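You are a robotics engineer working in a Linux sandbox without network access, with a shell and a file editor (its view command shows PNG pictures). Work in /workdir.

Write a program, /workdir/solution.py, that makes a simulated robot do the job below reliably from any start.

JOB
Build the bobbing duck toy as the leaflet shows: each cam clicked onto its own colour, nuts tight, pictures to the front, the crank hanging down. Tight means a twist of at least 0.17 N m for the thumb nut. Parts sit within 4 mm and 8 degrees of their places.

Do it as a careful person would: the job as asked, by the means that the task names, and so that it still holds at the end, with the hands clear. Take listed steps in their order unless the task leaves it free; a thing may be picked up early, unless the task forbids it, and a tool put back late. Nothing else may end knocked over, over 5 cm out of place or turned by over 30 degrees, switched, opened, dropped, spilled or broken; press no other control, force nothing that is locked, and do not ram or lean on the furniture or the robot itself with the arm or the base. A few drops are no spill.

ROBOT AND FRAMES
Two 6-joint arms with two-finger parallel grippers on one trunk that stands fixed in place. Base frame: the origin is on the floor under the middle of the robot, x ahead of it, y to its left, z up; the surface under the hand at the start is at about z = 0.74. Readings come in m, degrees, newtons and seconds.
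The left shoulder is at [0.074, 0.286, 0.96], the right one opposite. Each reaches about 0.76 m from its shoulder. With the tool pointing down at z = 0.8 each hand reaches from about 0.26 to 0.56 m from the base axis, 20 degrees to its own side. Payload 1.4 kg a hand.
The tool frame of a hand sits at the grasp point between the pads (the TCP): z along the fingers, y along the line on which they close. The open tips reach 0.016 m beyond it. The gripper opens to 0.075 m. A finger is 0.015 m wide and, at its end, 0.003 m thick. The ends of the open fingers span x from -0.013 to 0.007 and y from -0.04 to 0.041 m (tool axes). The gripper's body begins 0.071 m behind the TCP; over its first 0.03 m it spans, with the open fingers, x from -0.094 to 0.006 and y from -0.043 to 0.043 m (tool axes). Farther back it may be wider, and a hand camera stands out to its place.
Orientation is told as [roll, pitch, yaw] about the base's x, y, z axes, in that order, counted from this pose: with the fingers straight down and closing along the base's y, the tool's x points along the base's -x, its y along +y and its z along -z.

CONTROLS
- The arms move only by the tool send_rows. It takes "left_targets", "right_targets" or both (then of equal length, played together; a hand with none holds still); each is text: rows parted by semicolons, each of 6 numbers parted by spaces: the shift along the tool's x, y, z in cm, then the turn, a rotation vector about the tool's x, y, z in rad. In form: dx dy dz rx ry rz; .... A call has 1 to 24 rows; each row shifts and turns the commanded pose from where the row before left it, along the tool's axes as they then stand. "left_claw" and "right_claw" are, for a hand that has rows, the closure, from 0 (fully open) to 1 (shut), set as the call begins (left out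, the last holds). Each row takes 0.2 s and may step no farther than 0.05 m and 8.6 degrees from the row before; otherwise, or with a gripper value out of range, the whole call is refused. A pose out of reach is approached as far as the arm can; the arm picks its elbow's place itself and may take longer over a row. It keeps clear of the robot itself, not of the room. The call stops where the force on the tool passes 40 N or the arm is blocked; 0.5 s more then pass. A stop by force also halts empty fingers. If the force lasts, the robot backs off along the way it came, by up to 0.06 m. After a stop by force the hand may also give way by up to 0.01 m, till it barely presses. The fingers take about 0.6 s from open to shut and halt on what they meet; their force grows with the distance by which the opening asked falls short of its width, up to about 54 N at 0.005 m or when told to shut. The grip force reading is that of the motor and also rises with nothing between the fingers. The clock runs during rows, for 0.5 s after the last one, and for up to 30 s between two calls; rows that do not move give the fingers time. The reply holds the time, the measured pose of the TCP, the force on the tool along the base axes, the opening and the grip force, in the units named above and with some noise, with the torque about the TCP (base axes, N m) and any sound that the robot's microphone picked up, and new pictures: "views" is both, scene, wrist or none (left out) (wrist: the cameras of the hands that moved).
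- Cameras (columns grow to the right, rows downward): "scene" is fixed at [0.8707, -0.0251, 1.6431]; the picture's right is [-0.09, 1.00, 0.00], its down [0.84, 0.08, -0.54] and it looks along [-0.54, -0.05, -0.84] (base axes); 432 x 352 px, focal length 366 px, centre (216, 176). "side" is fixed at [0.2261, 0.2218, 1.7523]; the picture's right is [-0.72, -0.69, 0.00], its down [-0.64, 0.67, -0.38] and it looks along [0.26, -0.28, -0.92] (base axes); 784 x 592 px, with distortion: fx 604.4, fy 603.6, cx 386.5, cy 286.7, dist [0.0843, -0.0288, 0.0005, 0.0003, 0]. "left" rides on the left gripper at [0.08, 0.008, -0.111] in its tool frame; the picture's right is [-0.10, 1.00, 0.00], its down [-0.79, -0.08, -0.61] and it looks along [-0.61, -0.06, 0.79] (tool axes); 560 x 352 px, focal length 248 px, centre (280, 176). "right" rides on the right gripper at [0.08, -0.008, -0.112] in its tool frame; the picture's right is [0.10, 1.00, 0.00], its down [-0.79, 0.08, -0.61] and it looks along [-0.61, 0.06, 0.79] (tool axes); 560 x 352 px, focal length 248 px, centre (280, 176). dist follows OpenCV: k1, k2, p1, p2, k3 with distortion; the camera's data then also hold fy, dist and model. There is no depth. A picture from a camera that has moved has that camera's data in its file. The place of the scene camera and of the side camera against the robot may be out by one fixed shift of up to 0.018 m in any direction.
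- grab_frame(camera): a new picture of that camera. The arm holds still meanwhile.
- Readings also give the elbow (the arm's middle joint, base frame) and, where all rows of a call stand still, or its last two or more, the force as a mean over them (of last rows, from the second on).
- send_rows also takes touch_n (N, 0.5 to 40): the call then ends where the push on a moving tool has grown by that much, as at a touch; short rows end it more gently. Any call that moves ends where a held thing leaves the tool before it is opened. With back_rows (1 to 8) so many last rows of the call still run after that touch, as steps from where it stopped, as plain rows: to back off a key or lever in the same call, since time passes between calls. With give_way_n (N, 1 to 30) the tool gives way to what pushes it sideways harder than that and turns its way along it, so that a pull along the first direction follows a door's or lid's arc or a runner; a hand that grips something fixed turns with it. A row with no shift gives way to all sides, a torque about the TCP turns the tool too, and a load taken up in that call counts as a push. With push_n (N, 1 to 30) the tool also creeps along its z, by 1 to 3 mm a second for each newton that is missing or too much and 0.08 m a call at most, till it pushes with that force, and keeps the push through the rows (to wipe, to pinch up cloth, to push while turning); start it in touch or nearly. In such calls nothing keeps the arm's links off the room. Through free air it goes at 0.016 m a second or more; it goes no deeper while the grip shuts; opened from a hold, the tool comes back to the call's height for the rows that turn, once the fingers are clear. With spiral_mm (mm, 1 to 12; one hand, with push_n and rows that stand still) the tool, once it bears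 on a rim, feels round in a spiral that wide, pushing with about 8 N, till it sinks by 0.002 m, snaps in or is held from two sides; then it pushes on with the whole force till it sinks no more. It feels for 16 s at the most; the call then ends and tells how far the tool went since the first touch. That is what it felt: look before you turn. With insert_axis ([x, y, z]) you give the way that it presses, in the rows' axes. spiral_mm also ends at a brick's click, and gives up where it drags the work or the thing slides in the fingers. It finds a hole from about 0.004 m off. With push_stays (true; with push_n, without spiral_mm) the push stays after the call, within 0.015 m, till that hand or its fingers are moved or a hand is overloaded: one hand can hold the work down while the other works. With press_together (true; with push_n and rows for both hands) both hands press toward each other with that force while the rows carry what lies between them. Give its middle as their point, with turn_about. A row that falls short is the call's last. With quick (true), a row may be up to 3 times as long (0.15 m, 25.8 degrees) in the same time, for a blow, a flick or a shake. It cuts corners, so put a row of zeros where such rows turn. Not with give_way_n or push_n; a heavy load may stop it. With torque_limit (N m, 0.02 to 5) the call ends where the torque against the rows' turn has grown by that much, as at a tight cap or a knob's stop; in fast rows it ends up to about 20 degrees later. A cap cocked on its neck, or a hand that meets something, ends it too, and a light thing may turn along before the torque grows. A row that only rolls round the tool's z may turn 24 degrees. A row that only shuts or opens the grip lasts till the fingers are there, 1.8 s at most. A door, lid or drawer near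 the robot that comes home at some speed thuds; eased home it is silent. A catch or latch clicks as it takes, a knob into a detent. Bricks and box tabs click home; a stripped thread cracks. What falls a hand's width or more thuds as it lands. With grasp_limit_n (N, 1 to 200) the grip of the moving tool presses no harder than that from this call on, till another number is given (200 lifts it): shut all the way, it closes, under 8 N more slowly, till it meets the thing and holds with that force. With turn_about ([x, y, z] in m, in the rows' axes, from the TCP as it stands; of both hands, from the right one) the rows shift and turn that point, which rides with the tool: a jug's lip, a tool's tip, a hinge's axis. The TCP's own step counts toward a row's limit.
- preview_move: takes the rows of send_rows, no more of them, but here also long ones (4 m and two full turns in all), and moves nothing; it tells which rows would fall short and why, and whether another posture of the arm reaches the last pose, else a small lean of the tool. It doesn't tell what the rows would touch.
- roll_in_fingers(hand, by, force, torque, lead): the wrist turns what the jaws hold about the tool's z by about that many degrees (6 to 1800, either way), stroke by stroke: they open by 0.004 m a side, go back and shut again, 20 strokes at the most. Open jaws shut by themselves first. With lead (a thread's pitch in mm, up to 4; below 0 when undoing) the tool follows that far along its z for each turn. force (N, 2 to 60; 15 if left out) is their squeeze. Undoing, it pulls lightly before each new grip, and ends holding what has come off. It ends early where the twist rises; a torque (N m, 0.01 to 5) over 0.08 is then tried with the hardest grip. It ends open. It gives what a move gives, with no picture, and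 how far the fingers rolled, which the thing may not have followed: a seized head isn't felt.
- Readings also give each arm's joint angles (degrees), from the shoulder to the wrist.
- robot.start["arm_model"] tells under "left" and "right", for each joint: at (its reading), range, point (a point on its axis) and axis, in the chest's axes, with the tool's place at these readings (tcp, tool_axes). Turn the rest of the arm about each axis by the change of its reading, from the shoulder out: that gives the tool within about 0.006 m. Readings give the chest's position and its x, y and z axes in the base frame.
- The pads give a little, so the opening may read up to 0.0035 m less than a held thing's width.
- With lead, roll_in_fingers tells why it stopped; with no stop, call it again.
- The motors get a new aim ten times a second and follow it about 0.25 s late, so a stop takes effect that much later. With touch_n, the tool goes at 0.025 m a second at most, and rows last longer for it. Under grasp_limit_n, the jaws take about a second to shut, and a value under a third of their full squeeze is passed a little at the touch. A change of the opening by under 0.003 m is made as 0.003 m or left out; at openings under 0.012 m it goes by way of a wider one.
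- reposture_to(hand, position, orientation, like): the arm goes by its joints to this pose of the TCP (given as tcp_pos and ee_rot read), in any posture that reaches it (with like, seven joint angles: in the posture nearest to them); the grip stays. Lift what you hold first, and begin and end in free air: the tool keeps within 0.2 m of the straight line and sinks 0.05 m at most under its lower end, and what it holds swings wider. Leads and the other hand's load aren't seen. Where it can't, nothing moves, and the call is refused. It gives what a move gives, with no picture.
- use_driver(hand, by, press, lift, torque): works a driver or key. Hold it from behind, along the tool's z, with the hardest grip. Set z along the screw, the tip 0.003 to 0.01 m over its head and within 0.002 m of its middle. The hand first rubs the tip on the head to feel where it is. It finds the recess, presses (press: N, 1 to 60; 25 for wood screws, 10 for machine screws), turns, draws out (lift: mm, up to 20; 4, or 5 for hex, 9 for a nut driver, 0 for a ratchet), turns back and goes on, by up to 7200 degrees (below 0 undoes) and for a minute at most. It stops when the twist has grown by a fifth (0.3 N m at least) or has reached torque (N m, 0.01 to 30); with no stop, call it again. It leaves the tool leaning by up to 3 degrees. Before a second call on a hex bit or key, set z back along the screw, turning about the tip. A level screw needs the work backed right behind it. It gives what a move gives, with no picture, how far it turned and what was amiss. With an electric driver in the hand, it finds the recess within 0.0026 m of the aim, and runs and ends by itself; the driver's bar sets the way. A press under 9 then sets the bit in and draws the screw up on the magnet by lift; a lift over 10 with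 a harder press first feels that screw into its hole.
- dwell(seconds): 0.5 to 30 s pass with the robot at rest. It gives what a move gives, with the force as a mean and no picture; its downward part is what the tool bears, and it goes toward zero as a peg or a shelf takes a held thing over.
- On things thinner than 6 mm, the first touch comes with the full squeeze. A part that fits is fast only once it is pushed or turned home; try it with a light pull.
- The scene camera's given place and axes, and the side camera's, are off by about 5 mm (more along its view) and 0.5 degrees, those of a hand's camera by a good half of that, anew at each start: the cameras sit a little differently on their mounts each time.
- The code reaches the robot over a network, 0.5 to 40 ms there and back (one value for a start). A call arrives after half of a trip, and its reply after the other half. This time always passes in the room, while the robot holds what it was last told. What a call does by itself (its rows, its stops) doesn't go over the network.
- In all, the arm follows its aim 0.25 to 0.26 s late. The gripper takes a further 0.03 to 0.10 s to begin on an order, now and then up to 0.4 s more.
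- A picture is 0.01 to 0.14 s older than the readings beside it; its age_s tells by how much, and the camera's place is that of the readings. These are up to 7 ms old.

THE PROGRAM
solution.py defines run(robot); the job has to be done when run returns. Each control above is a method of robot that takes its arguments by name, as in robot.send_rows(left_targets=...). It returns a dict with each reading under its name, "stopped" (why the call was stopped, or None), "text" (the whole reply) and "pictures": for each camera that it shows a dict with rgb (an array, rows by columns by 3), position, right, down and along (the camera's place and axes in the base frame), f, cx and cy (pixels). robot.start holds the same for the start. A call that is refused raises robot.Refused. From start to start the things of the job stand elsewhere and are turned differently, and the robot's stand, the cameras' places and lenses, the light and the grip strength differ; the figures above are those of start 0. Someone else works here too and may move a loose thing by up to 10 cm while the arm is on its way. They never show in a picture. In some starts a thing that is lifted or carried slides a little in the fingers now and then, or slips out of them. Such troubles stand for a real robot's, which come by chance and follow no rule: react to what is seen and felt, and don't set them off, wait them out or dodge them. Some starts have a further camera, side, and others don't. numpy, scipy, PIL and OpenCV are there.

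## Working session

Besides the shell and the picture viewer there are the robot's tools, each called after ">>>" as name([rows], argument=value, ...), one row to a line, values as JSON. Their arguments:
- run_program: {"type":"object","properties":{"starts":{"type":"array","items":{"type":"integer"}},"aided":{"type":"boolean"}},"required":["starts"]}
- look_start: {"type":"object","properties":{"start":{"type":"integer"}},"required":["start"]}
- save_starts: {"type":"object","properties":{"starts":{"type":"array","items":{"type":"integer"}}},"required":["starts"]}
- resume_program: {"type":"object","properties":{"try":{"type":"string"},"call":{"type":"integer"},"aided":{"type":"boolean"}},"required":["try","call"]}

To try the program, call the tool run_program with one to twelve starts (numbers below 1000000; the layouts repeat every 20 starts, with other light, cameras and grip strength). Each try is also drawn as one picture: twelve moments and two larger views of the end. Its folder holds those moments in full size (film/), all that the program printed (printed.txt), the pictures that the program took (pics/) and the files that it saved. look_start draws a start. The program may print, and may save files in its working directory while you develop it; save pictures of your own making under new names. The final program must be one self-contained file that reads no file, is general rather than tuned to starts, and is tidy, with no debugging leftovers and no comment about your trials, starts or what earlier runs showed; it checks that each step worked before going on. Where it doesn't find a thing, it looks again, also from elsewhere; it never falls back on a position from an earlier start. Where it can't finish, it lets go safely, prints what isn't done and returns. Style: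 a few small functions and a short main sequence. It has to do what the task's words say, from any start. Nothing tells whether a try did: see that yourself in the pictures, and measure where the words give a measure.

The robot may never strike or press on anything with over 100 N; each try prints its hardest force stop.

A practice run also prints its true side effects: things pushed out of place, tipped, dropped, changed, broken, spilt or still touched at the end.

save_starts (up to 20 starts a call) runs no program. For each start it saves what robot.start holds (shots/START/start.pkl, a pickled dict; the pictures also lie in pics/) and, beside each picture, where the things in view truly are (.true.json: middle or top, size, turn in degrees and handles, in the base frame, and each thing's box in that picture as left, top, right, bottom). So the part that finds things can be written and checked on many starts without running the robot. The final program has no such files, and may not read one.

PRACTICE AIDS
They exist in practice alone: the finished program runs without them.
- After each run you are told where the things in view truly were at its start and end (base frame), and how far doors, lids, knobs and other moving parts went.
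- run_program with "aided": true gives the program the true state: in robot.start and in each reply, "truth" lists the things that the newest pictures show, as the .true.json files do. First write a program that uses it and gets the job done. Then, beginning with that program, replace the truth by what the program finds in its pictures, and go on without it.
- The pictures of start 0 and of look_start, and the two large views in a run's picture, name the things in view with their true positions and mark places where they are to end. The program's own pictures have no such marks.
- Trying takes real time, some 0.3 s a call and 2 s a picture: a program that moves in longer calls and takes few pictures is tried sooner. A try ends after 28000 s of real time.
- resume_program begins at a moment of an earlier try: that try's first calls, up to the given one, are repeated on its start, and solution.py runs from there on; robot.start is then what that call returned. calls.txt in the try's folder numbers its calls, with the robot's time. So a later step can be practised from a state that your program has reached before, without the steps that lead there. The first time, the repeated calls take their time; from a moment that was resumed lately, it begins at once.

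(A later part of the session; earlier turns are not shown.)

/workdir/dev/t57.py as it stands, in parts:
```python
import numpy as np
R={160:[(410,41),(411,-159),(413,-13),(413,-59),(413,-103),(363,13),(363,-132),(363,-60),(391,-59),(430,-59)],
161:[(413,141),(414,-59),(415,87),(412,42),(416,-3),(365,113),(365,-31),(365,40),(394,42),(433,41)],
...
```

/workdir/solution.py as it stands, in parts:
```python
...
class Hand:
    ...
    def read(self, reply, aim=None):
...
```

View /workdir/runs/054_start168/film.png

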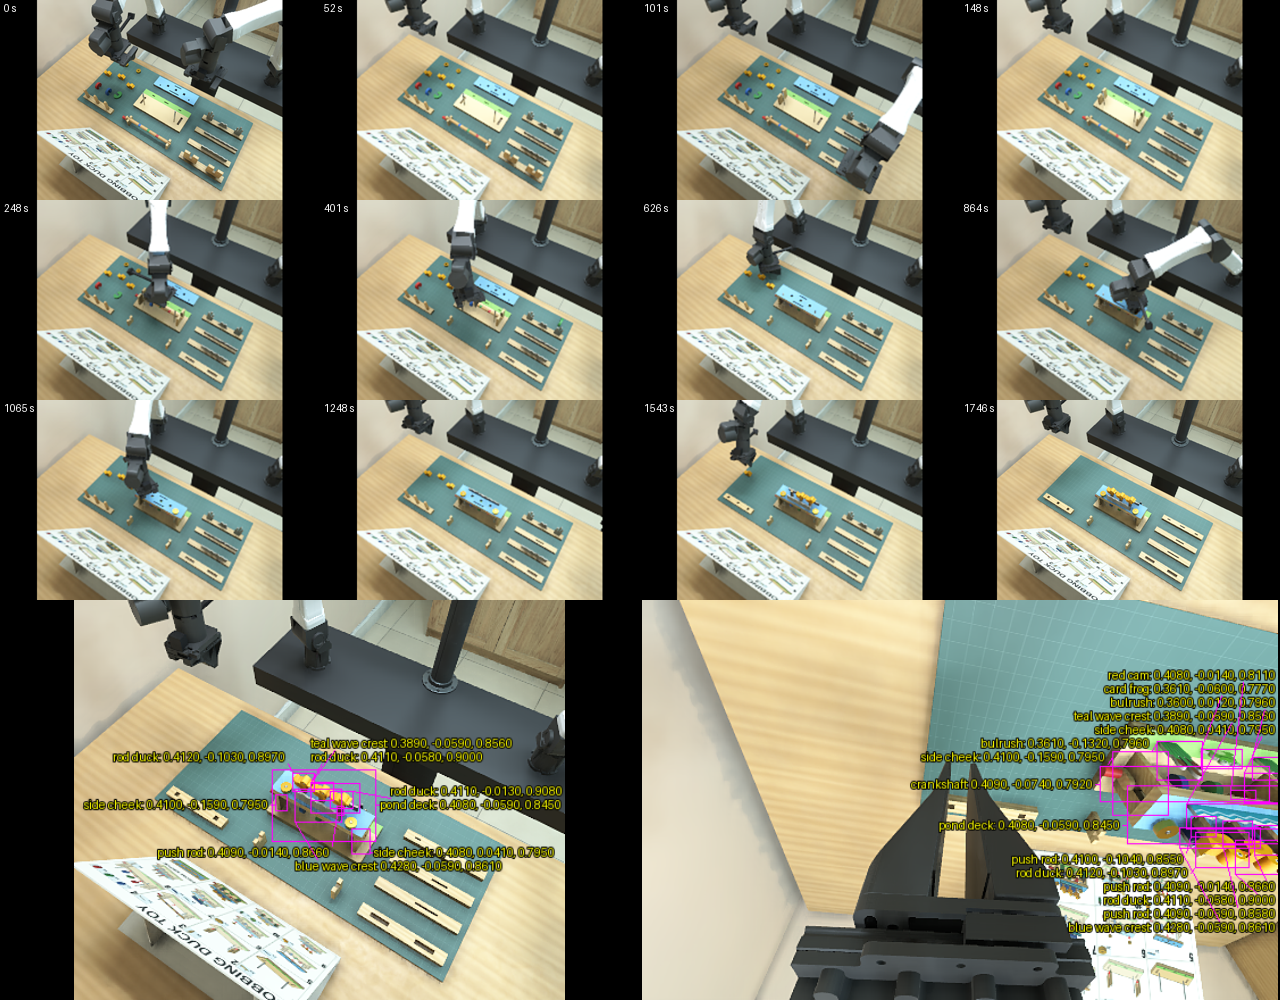

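>>> run_program(starts=[172,173,174,175,176,177,178,179])

```text
start 172: the program ran to its end; ended at 1894 s after 1041 calls; force stops 0; side effects: none; picture: runs/055_start172/film.png
truly, at the start (base frame, m): side cheek middle [0.484, 0.26, 0.792], turned -90.0 degrees; side cheek middle [0.484, 0.16, 0.792], turned -90.0 degrees; crankshaft middle [0.479, -0.061, 0.778], turned -90.0 degrees; pond deck middle [0.224, -0.06, 0.757], turned -90.0 degrees; push rod middle [0.484, -0.27, 0.789], turned -90.0 degrees; rod duck middle [0.324, -0.259, 0.765], turned -90.0 degrees; push rod middle [0.484, -0.33, 0.789], turned -90.0 degrees; rod duck middle [0.304, -0.331, 0.765], turned -90.0 degrees; push rod middle [0.484, -0.39, 0.789], turned -90.0 degrees; rod duck middle [0.324, -0.403, 0.765], turned -90.0 degrees; teal wave crest middle [0.349, 0.23, 0.767], turned -90.0 degrees; blue wave crest middle [0.414, 0.23, 0.772], turned -90.0 degrees; bulrush middle [0.279, 0.275, 0.793], turned -90.0 degrees; bulrush middle [0.279, 0.145, 0.793], turned -90.0 degrees; card frog middle [0.279, 0.21, 0.774], turned -90.0 degrees; red cam middle [0.402, -0.409, 0.754], turned 160.0 degrees
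truly, at the end (base frame, m): side cheek middle [0.358, 0.042, 0.795], turned -179.0 degrees; side cheek middle [0.362, -0.159, 0.795], turned -179.0 degrees; crankshaft middle [0.361, -0.075, 0.792], turned -89.0 degrees; pond deck middle [0.36, -0.058, 0.845], turned -89.0 degrees; push rod middle [0.36, -0.013, 0.866], turned 1.0 degrees; rod duck middle [0.364, -0.102, 0.897], turned -89.0 degrees; push rod middle [0.359, -0.058, 0.858], turned 1.0 degrees; rod duck middle [0.362, -0.012, 0.908], turned -87.0 degrees; push rod middle [0.361, -0.103, 0.855], turned 1.0 degrees; rod duck middle [0.359, -0.057, 0.9], turned -89.0 degrees; teal wave crest middle [0.341, -0.059, 0.856], turned -89.0 degrees; blue wave crest middle [0.379, -0.058, 0.861], turned -89.0 degrees; bulrush middle [0.311, 0.013, 0.796], turned -89.0 degrees; bulrush middle [0.313, -0.131, 0.796], turned -88.0 degrees; card frog middle [0.312, -0.059, 0.777], turned -89.0 degrees; red cam middle [0.36, -0.014, 0.811], turned -88.0 degrees
Trying again: the left nut is not where it was.
Trying again: the green cam's duck has slid in the fingers.
The toy is built.

start 173: the program ran to its end; ended at 1896 s after 1057 calls; force stops 0; side effects: none; picture: runs/055_start173/film.png
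truly, at the start (base frame, m): side cheek middle [0.534, 0.31, 0.792], turned -90.0 degrees; side cheek middle [0.534, 0.21, 0.792], turned -90.0 degrees; crankshaft middle [0.529, -0.011, 0.778], turned -90.0 degrees; pond deck middle [0.274, -0.01, 0.757], turned -90.0 degrees; push rod middle [0.534, -0.22, 0.789], turned -90.0 degrees; rod duck middle [0.374, -0.209, 0.765], turned -90.0 degrees; push rod middle [0.534, -0.28, 0.789], turned -90.0 degrees; rod duck middle [0.338, -0.298, 0.765], turned -134.0 degrees; push rod middle [0.534, -0.34, 0.789], turned -90.0 degrees; rod duck middle [0.374, -0.353, 0.765], turned -90.0 degrees; teal wave crest middle [0.399, 0.28, 0.767], turned -90.0 degrees; blue wave crest middle [0.464, 0.28, 0.772], turned -90.0 degrees; bulrush middle [0.329, 0.325, 0.793], turned -90.0 degrees; bulrush middle [0.329, 0.195, 0.793], turned -90.0 degrees; card frog middle [0.329, 0.26, 0.774], turned -90.0 degrees; red cam middle [0.459, -0.345, 0.765], turned -90.0 degrees
truly, at the end (base frame, m): side cheek middle [0.408, 0.09, 0.795], turned -180.0 degrees; side cheek middle [0.409, -0.11, 0.795], turned -179.0 degrees; crankshaft middle [0.409, -0.026, 0.792], turned -89.0 degrees; pond deck middle [0.408, -0.01, 0.845], turned -90.0 degrees; push rod middle [0.408, 0.035, 0.866], turned -90.0 degrees; rod duck middle [0.411, -0.054, 0.897], turned -90.0 degrees; push rod middle [0.408, -0.01, 0.858], turned 0.0 degrees; rod duck middle [0.411, -0.008, 0.9], turned -89.0 degrees; push rod middle [0.409, -0.055, 0.855], turned 0.0 degrees; rod duck middle [0.41, 0.036, 0.908], turned -90.0 degrees; teal wave crest middle [0.389, -0.009, 0.856], turned -89.0 degrees; blue wave crest middle [0.427, -0.009, 0.861], turned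 -90.0 degrees; bulrush middle [0.36, 0.061, 0.796], turned -90.0 degrees; bulrush middle [0.361, -0.082, 0.796], turned -90.0 degrees; card frog middle [0.36, -0.011, 0.777], turned -90.0 degrees; red cam middle [0.408, 0.035, 0.811], turned 89.0 degrees
The toy is built.

start 174: the program ran to its end; ended at 1863 s after 1049 calls; force stops 0; side effects: none; picture: runs/055_start174/film.png
truly, at the start (base frame, m): side cheek middle [0.484, 0.26, 0.792], turned -90.0 degrees; side cheek middle [0.484, 0.16, 0.792], turned -90.0 degrees; crankshaft middle [0.479, -0.061, 0.778], turned -90.0 degrees; pond deck middle [0.224, -0.06, 0.757], turned -90.0 degrees; push rod middle [0.484, -0.27, 0.789], turned -90.0 degrees; rod duck middle [0.324, -0.259, 0.765], turned -90.0 degrees; push rod middle [0.484, -0.33, 0.789], turned -90.0 degrees; rod duck middle [0.326, -0.335, 0.765], turned -135.0 degrees; push rod middle [0.484, -0.39, 0.789], turned -90.0 degrees; rod duck middle [0.324, -0.403, 0.765], turned -90.0 degrees; teal wave crest middle [0.349, 0.23, 0.767], turned -90.0 degrees; blue wave crest middle [0.414, 0.23, 0.772], turned -90.0 degrees; bulrush middle [0.279, 0.275, 0.793], turned -90.0 degrees; bulrush middle [0.279, 0.145, 0.793], turned -90.0 degrees; card frog middle [0.279, 0.21, 0.774], turned -90.0 degrees; red cam middle [0.423, -0.409, 0.754], turned -70.0 degrees
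truly, at the end (base frame, m): side cheek middle [0.358, 0.04, 0.795], turned -180.0 degrees; side cheek middle [0.359, -0.16, 0.795], turned -179.0 degrees; crankshaft middle [0.359, -0.075, 0.792], turned -90.0 degrees; pond deck middle [0.358, -0.059, 0.845], turned -90.0 degrees; push rod middle [0.359, -0.015, 0.866], turned 0.0 degrees; rod duck middle [0.361, -0.014, 0.908], turned -90.0 degrees; push rod middle [0.357, -0.06, 0.858], turned -90.0 degrees; rod duck middle [0.361, -0.103, 0.897], turned -89.0 degrees; push rod middle [0.359, -0.104, 0.855], turned 0.0 degrees; rod duck middle [0.357, -0.059, 0.9], turned -90.0 degrees; teal wave crest middle [0.339, -0.059, 0.856], turned -89.0 degrees; blue wave crest middle [0.377, -0.059, 0.861], turned -90.0 degrees; bulrush middle [0.31, 0.013, 0.796], turned -90.0 degrees; bulrush middle [0.311, -0.132, 0.796], turned -91.0 degrees; card frog middle [0.31, -0.06, 0.777], turned -90.0 degrees; red cam middle [0.358, -0.015, 0.811], turned -89.0 degrees
Trying again: the crank shaft has slid in the fingers.
The toy is built.

start 175: the program ran to its end; ended at 2124 s after 1196 calls; force stops 0; side effects: none; picture: runs/055_start175/film.png
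truly, at the start (base frame, m): side cheek middle [0.584, 0.31, 0.792], turned -90.0 degrees; side cheek middle [0.584, 0.21, 0.792], turned -90.0 degrees; crankshaft middle [0.579, -0.01, 0.778], turned -90.0 degrees; pond deck middle [0.324, -0.01, 0.757], turned -90.0 degrees; push rod middle [0.584, -0.22, 0.789], turned -90.0 degrees; rod duck middle [0.434, -0.224, 0.765], turned -66.0 degrees; push rod middle [0.584, -0.28, 0.789], turned -90.0 degrees; rod duck middle [0.404, -0.281, 0.765], turned -90.0 degrees; push rod middle [0.584, -0.34, 0.789], turned -90.0 degrees; rod duck middle [0.435, -0.345, 0.765], turned 105.0 degrees; teal wave crest middle [0.449, 0.28, 0.767], turned -90.0 degrees; blue wave crest middle [0.514, 0.28, 0.772], turned -90.0 degrees; bulrush middle [0.379, 0.325, 0.793], turned -90.0 degrees; bulrush middle [0.379, 0.195, 0.793], turned -90.0 degrees; card frog middle [0.379, 0.26, 0.774], turned -90.0 degrees; red cam middle [0.509, -0.345, 0.765], turned -90.0 degrees
truly, at the end (base frame, m): side cheek middle [0.455, 0.088, 0.795], turned -180.0 degrees; side cheek middle [0.457, -0.112, 0.795], turned -180.0 degrees; crankshaft middle [0.456, -0.028, 0.792], turned -89.0 degrees; pond deck middle [0.455, -0.012, 0.845], turned -90.0 degrees; push rod middle [0.456, 0.033, 0.866], turned -90.0 degrees; rod duck middle [0.459, 0.034, 0.908], turned -90.0 degrees; push rod middle [0.456, -0.012, 0.858], turned -90.0 degrees; rod duck middle [0.459, -0.056, 0.897], turned -89.0 degrees; push rod middle [0.456, -0.057, 0.855], turned -90.0 degrees; rod duck middle [0.459, -0.012, 0.9], turned -89.0 degrees; teal wave crest middle [0.436, -0.012, 0.856], turned -90.0 degrees; blue wave crest middle [0.475, -0.012, 0.861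], turned -90.0 degrees; bulrush middle [0.408, 0.059, 0.796], turned -90.0 degrees; bulrush middle [0.409, -0.084, 0.796], turned -90.0 degrees; card frog middle [0.408, -0.012, 0.777], turned -90.0 degrees; red cam middle [0.455, 0.032, 0.811], turned 90.0 degrees
The toy is built.

start 176: the program ran to its end; ended at 1796 s after 970 calls; force stops 0; side effects: none; picture: runs/055_start176/film.png
truly, at the start (base frame, m): side cheek middle [0.484, 0.36, 0.792], turned -90.0 degrees; side cheek middle [0.484, 0.26, 0.792], turned -90.0 degrees; crankshaft middle [0.479, 0.04, 0.778], turned -90.0 degrees; pond deck middle [0.224, 0.04, 0.757], turned -90.0 degrees; push rod middle [0.484, -0.17, 0.789], turned -90.0 degrees; rod duck middle [0.324, -0.159, 0.765], turned -90.0 degrees; push rod middle [0.484, -0.23, 0.789], turned -90.0 degrees; rod duck middle [0.323, -0.245, 0.765], turned 39.0 degrees; push rod middle [0.484, -0.29, 0.789], turned -90.0 degrees; rod duck middle [0.324, -0.303, 0.765], turned -90.0 degrees; teal wave crest middle [0.349, 0.33, 0.767], turned -90.0 degrees; blue wave crest middle [0.414, 0.33, 0.772], turned -90.0 degrees; bulrush middle [0.279, 0.375, 0.793], turned -90.0 degrees; bulrush middle [0.279, 0.245, 0.793], turned -90.0 degrees; card frog middle [0.279, 0.31, 0.774], turned -90.0 degrees; red cam middle [0.409, -0.295, 0.765], turned -90.0 degrees
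truly, at the end (base frame, m): side cheek middle [0.356, 0.142, 0.795], turned -179.0 degrees; side cheek middle [0.36, -0.058, 0.795], turned -179.0 degrees; crankshaft middle [0.359, 0.027, 0.792], turned -89.0 degrees; pond deck middle [0.357, 0.043, 0.845], turned -89.0 degrees; push rod middle [0.358, 0.087, 0.866], turned -89.0 degrees; rod duck middle [0.361, -0.001, 0.897], turned -89.0 degrees; push rod middle [0.357, 0.043, 0.858], turned 1.0 degrees; rod duck middle [0.36, 0.088, 0.908], turned -88.0 degrees; push rod middle [0.359, -0.003, 0.855], turned 1.0 degrees; rod duck middle [0.358, 0.044, 0.9], turned -90.0 degrees; teal wave crest middle [0.338, 0.042, 0.856], turned -89.0 degrees; blue wave crest middle [0.376, 0.043, 0.861], turned -89.0 degrees; bulrush middle [0.309, 0.114, 0.796], turned -89.0 degrees; bulrush middle [0.311, -0.031, 0.796], turned -89.0 degrees; card frog middle [0.31, 0.041, 0.777], turned -89.0 degrees; red cam middle [0.357, 0.087, 0.811], turned 92.0 degrees
Trying again: the red cam's duck is not where it was.
The toy is built.

start 177: the program ran to its end; ended at 1840 s after 1002 calls; force stops 0; side effects: none; picture: runs/055_start177/film.png
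truly, at the start (base frame, m): side cheek middle [0.484, 0.31, 0.792], turned -90.0 degrees; side cheek middle [0.484, 0.21, 0.792], turned -90.0 degrees; crankshaft middle [0.479, -0.011, 0.778], turned -90.0 degrees; pond deck middle [0.224, -0.01, 0.757], turned -90.0 degrees; push rod middle [0.484, -0.22, 0.789], turned -90.0 degrees; rod duck middle [0.324, -0.209, 0.765], turned -90.0 degrees; push rod middle [0.484, -0.28, 0.789], turned -90.0 degrees; rod duck middle [0.324, -0.293, 0.765], turned -13.0 degrees; push rod middle [0.484, -0.34, 0.789], turned -90.0 degrees; rod duck middle [0.324, -0.353, 0.765], turned -90.0 degrees; teal wave crest middle [0.349, 0.28, 0.767], turned -90.0 degrees; blue wave crest middle [0.414, 0.28, 0.772], turned -90.0 degrees; bulrush middle [0.279, 0.325, 0.793], turned -90.0 degrees; bulrush middle [0.279, 0.195, 0.793], turned -90.0 degrees; card frog middle [0.279, 0.26, 0.774], turned -90.0 degrees; red cam middle [0.409, -0.345, 0.765], turned -90.0 degrees
truly, at the end (base frame, m): side cheek middle [0.36, 0.09, 0.795], turned -180.0 degrees; side cheek middle [0.36, -0.11, 0.795], turned -180.0 degrees; crankshaft middle [0.36, -0.026, 0.792], turned -90.0 degrees; pond deck middle [0.359, -0.01, 0.845], turned -90.0 degrees; push rod middle [0.358, 0.035, 0.866], turned 0.0 degrees; rod duck middle [0.362, -0.009, 0.9], turned -90.0 degrees; push rod middle [0.36, -0.01, 0.858], turned 0.0 degrees; rod duck middle [0.362, -0.054, 0.897], turned -89.0 degrees; push rod middle [0.36, -0.054, 0.855], turned 0.0 degrees; rod duck middle [0.358, 0.036, 0.908], turned -90.0 degrees; teal wave crest middle [0.34, -0.01, 0.856], turned -90.0 degrees; blue wave crest middle [0.378, -0.01, 0.861], turned -90.0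 degrees; bulrush middle [0.311, 0.062, 0.796], turned -90.0 degrees; bulrush middle [0.312, -0.082, 0.796], turned -90.0 degrees; card frog middle [0.311, -0.011, 0.777], turned -90.0 degrees; red cam middle [0.36, 0.034, 0.811], turned 90.0 degrees
Trying again: the right nut slipped out of the fingers.
The toy is built.

start 178: the program ran to its end; ended at 1909 s after 1027 calls; force stops 0; side effects: none; picture: runs/055_start178/film.png
truly, at the start (base frame, m): side cheek middle [0.534, 0.31, 0.792], turned -90.0 degrees; side cheek middle [0.534, 0.21, 0.792], turned -90.0 degrees; crankshaft middle [0.529, -0.01, 0.778], turned -90.0 degrees; pond deck middle [0.274, -0.01, 0.757], turned -90.0 degrees; push rod middle [0.534, -0.22, 0.789], turned -90.0 degrees; rod duck middle [0.374, -0.209, 0.765], turned -90.0 degrees; push rod middle [0.534, -0.28, 0.789], turned -90.0 degrees; rod duck middle [0.334, -0.288, 0.765], turned 25.0 degrees; push rod middle [0.534, -0.34, 0.789], turned -90.0 degrees; rod duck middle [0.374, -0.353, 0.765], turned -90.0 degrees; teal wave crest middle [0.399, 0.28, 0.767], turned -90.0 degrees; blue wave crest middle [0.464, 0.28, 0.772], turned -90.0 degrees; bulrush middle [0.329, 0.325, 0.793], turned -90.0 degrees; bulrush middle [0.329, 0.195, 0.793], turned -90.0 degrees; card frog middle [0.329, 0.26, 0.774], turned -90.0 degrees; red cam middle [0.475, -0.362, 0.754], turned -130.0 degrees
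truly, at the end (base frame, m): side cheek middle [0.414, 0.089, 0.795], turned 179.0 degrees; side cheek middle [0.412, -0.111, 0.795], turned 179.0 degrees; crankshaft middle [0.412, -0.027, 0.792], turned -91.0 degrees; pond deck middle [0.412, -0.011, 0.845], turned -91.0 degrees; push rod middle [0.414, 0.033, 0.866], turned -91.0 degrees; rod duck middle [0.413, -0.055, 0.897], turned -91.0 degrees; push rod middle [0.413, -0.012, 0.858], turned 0.0 degrees; rod duck middle [0.416, 0.034, 0.908], turned -91.0 degrees; push rod middle [0.412, -0.056, 0.855], turned -1.0 degrees; rod duck middle [0.415, -0.011, 0.9], turned -90.0 degrees; teal wave crest middle [0.393, -0.011, 0.856], turned -90.0 degrees; blue wave crest middle [0.431, -0.011, 0.861], turned -90.0 degrees; bulrush middle [0.365, 0.061, 0.796], turned -91.0 degrees; bulrush middle [0.364, -0.082, 0.796], turned -91.0 degrees; card frog middle [0.364, -0.011, 0.777], turned -91.0 degrees; red cam middle [0.413, 0.034, 0.811], turned 90.0 degrees
The toy is built.

start 179: the program ran to its end; ended at 1974 s after 1108 calls; force stops 0; side effects: none; picture: runs/055_start179/film.png
truly, at the start (base frame, m): side cheek middle [0.484, 0.26, 0.792], turned -90.0 degrees; side cheek middle [0.484, 0.16, 0.792], turned -90.0 degrees; crankshaft middle [0.479, -0.061, 0.778], turned -90.0 degrees; pond deck middle [0.224, -0.06, 0.757], turned -90.0 degrees; push rod middle [0.484, -0.27, 0.789], turned -90.0 degrees; rod duck middle [0.312, -0.26, 0.765], turned -42.0 degrees; push rod middle [0.484, -0.33, 0.789], turned -90.0 degrees; rod duck middle [0.33, -0.325, 0.765], turned -168.0 degrees; push rod middle [0.484, -0.39, 0.789], turned -90.0 degrees; rod duck middle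 [0.324, -0.403, 0.765], turned -90.0 degrees; teal wave crest middle [0.349, 0.23, 0.767], turned -90.0 degrees; blue wave crest middle [0.414, 0.23, 0.772], turned -90.0 degrees; bulrush middle [0.279, 0.275, 0.793], turned -90.0 degrees; bulrush middle [0.279, 0.145, 0.793], turned -90.0 degrees; card frog middle [0.279, 0.21, 0.774], turned -90.0 degrees; red cam middle [0.409, -0.395, 0.765], turned -90.0 degrees
truly, at the end (base frame, m): side cheek middle [0.361, 0.041, 0.795], turned -180.0 degrees; side cheek middle [0.362, -0.159, 0.795], turned -180.0 degrees; crankshaft middle [0.362, -0.075, 0.792], turned -90.0 degrees; pond deck middle [0.361, -0.059, 0.845], turned -90.0 degrees; push rod middle [0.362, -0.014, 0.866], turned 0.0 degrees; rod duck middle [0.363, -0.013, 0.908], turned -90.0 degrees; push rod middle [0.361, -0.059, 0.858], turned 0.0 degrees; rod duck middle [0.363, -0.057, 0.9], turned -90.0 degrees; push rod middle [0.361, -0.104, 0.855], turned 0.0 degrees; rod duck middle [0.364, -0.103, 0.897], turned -90.0 degrees; teal wave crest middle [0.341, -0.059, 0.856], turned -90.0 degrees; blue wave crest middle [0.379, -0.058, 0.861], turned -90.0 degrees; bulrush middle [0.313, 0.013, 0.796], turned -88.0 degrees; bulrush middle [0.314, -0.132, 0.796], turned -91.0 degrees; card frog middle [0.313, -0.06, 0.777], turned -90.0 degrees; red cam middle [0.361, -0.015, 0.811], turned 90.0 degrees
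The toy is built.
```

```bash
cd /workdir && python3 - <<'EOF'
import re
s=open('dev/t57.py').read()
new='''R={172:[(358,42),(362,-159),(362,-12),(359,-57),(364,-102),(311,13),(313,-131),(312,-59),(341,-59),(379,-58)],
173:[(408,90),(409,-110),(410,36),(411,-8),(411,-54),(360,61),(361,-82),(360,-11),(389,-9),(427,-9)],
174:[(358,40),(359,-160),(361,-14),(357,-59),(361,-103),(310,13),(311,-132),(310,-60),(339,-59),(377,-59)],
175:[(455,88),(457,-112),(459,34),(459,-12),(459,-56),(408,59),(409,-84),(408,-12),(436,-12),(475,-12)],
176:[(356,142),(360,-58),(360,88),(358,44),(361,-1),(309,114),(311,-31),(310,41),(338,42),(376,43)],
177:[(360,90),(360,-110),(358,36),(362,-9),(362,-54),(311,62),(312,-82),(311,-11),(340,-10),(378,-10)],
178:[(414,89),(412,-111),(416,34),(415,-11),(413,-55),(365,61),(364,-82),(364,-11),(393,-11),(431,-11)],
179:[(361,41),(362,-159),(363,-13),(363,-57),(364,-103),(313,13),(314,-132),(313,-60),(341,-59),(379,-58)]}
'''
exec('import numpy as np\n'+new+s[s.index('G=np'):])
from PIL import Image, ImageDraw
import glob
fs=sorted(glob.glob('runs/054_*/film.png')+glob.glob('runs/055_*/film.png'))
W,H=320,240
out=Image.new('RGB',(5*W,4*H))
for i,f in enumerate(fs):
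    last=sorted(glob.glob(f.replace('film.png','film/*.png')))[-1]
    im=Image.open(last).convert('RGB'); w,h=im.size
    im=im.crop((int(w*.2),int(h*.25),int(w*.8),int(h*.25+w*.45))).resize((W,H),Image.LANCZOS)
    ImageDraw.Draw(im).text((4,4),f.split('start')[1][:3],fill=(255,0,0))
    out.paste(im,(i%5*W,i//5*H))
out.save('tmp/ends_054_055.png')
EOF
cmp solution.py runs/055_start179/solution.py && echo same
```

```text
172 ducks [2.8 1.  3.3] others max 0.8
173 ducks [1.9 2.9 2.3] others max 1.4
174 ducks [2.8 1.4 2.5] others max 0.9
175 ducks [3.2 3.  2.4] others max 1.2
176 ducks [2.8 0.9 2.4] others max 1.1
177 ducks [1.5 2.4 2.3] others max 1.0
178 ducks [3.1 2.6 0.8] others max 0.7
179 ducks [1.9 2.  2.3] others max 1.8
same
```

View /workdir/tmp/ends_054_055.png

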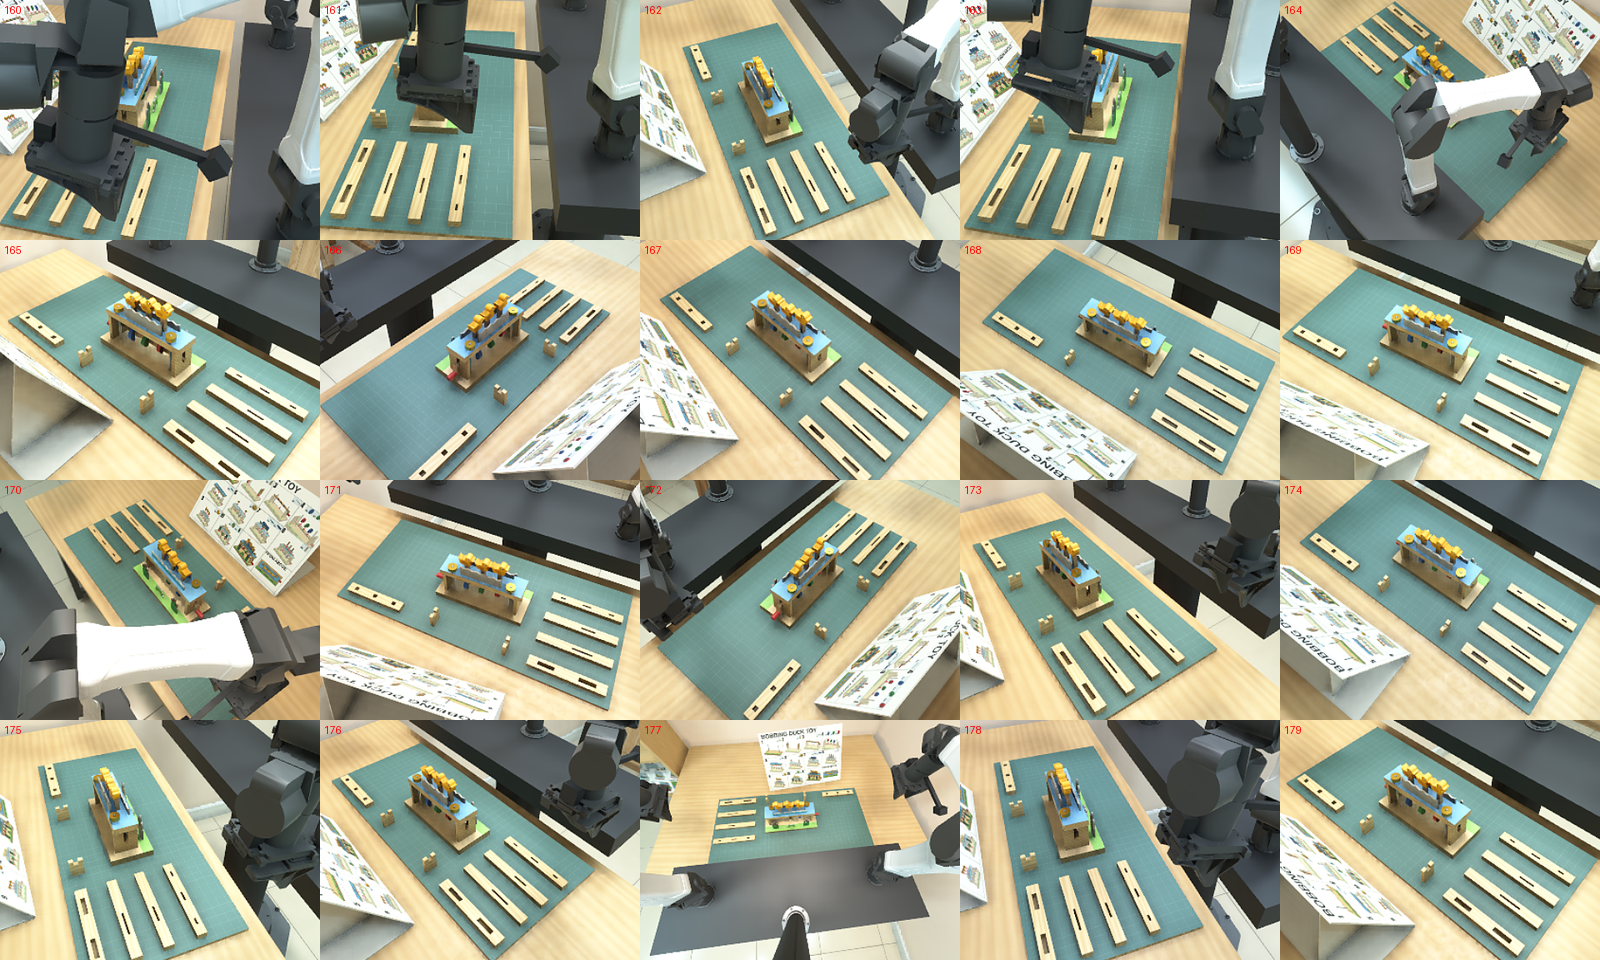

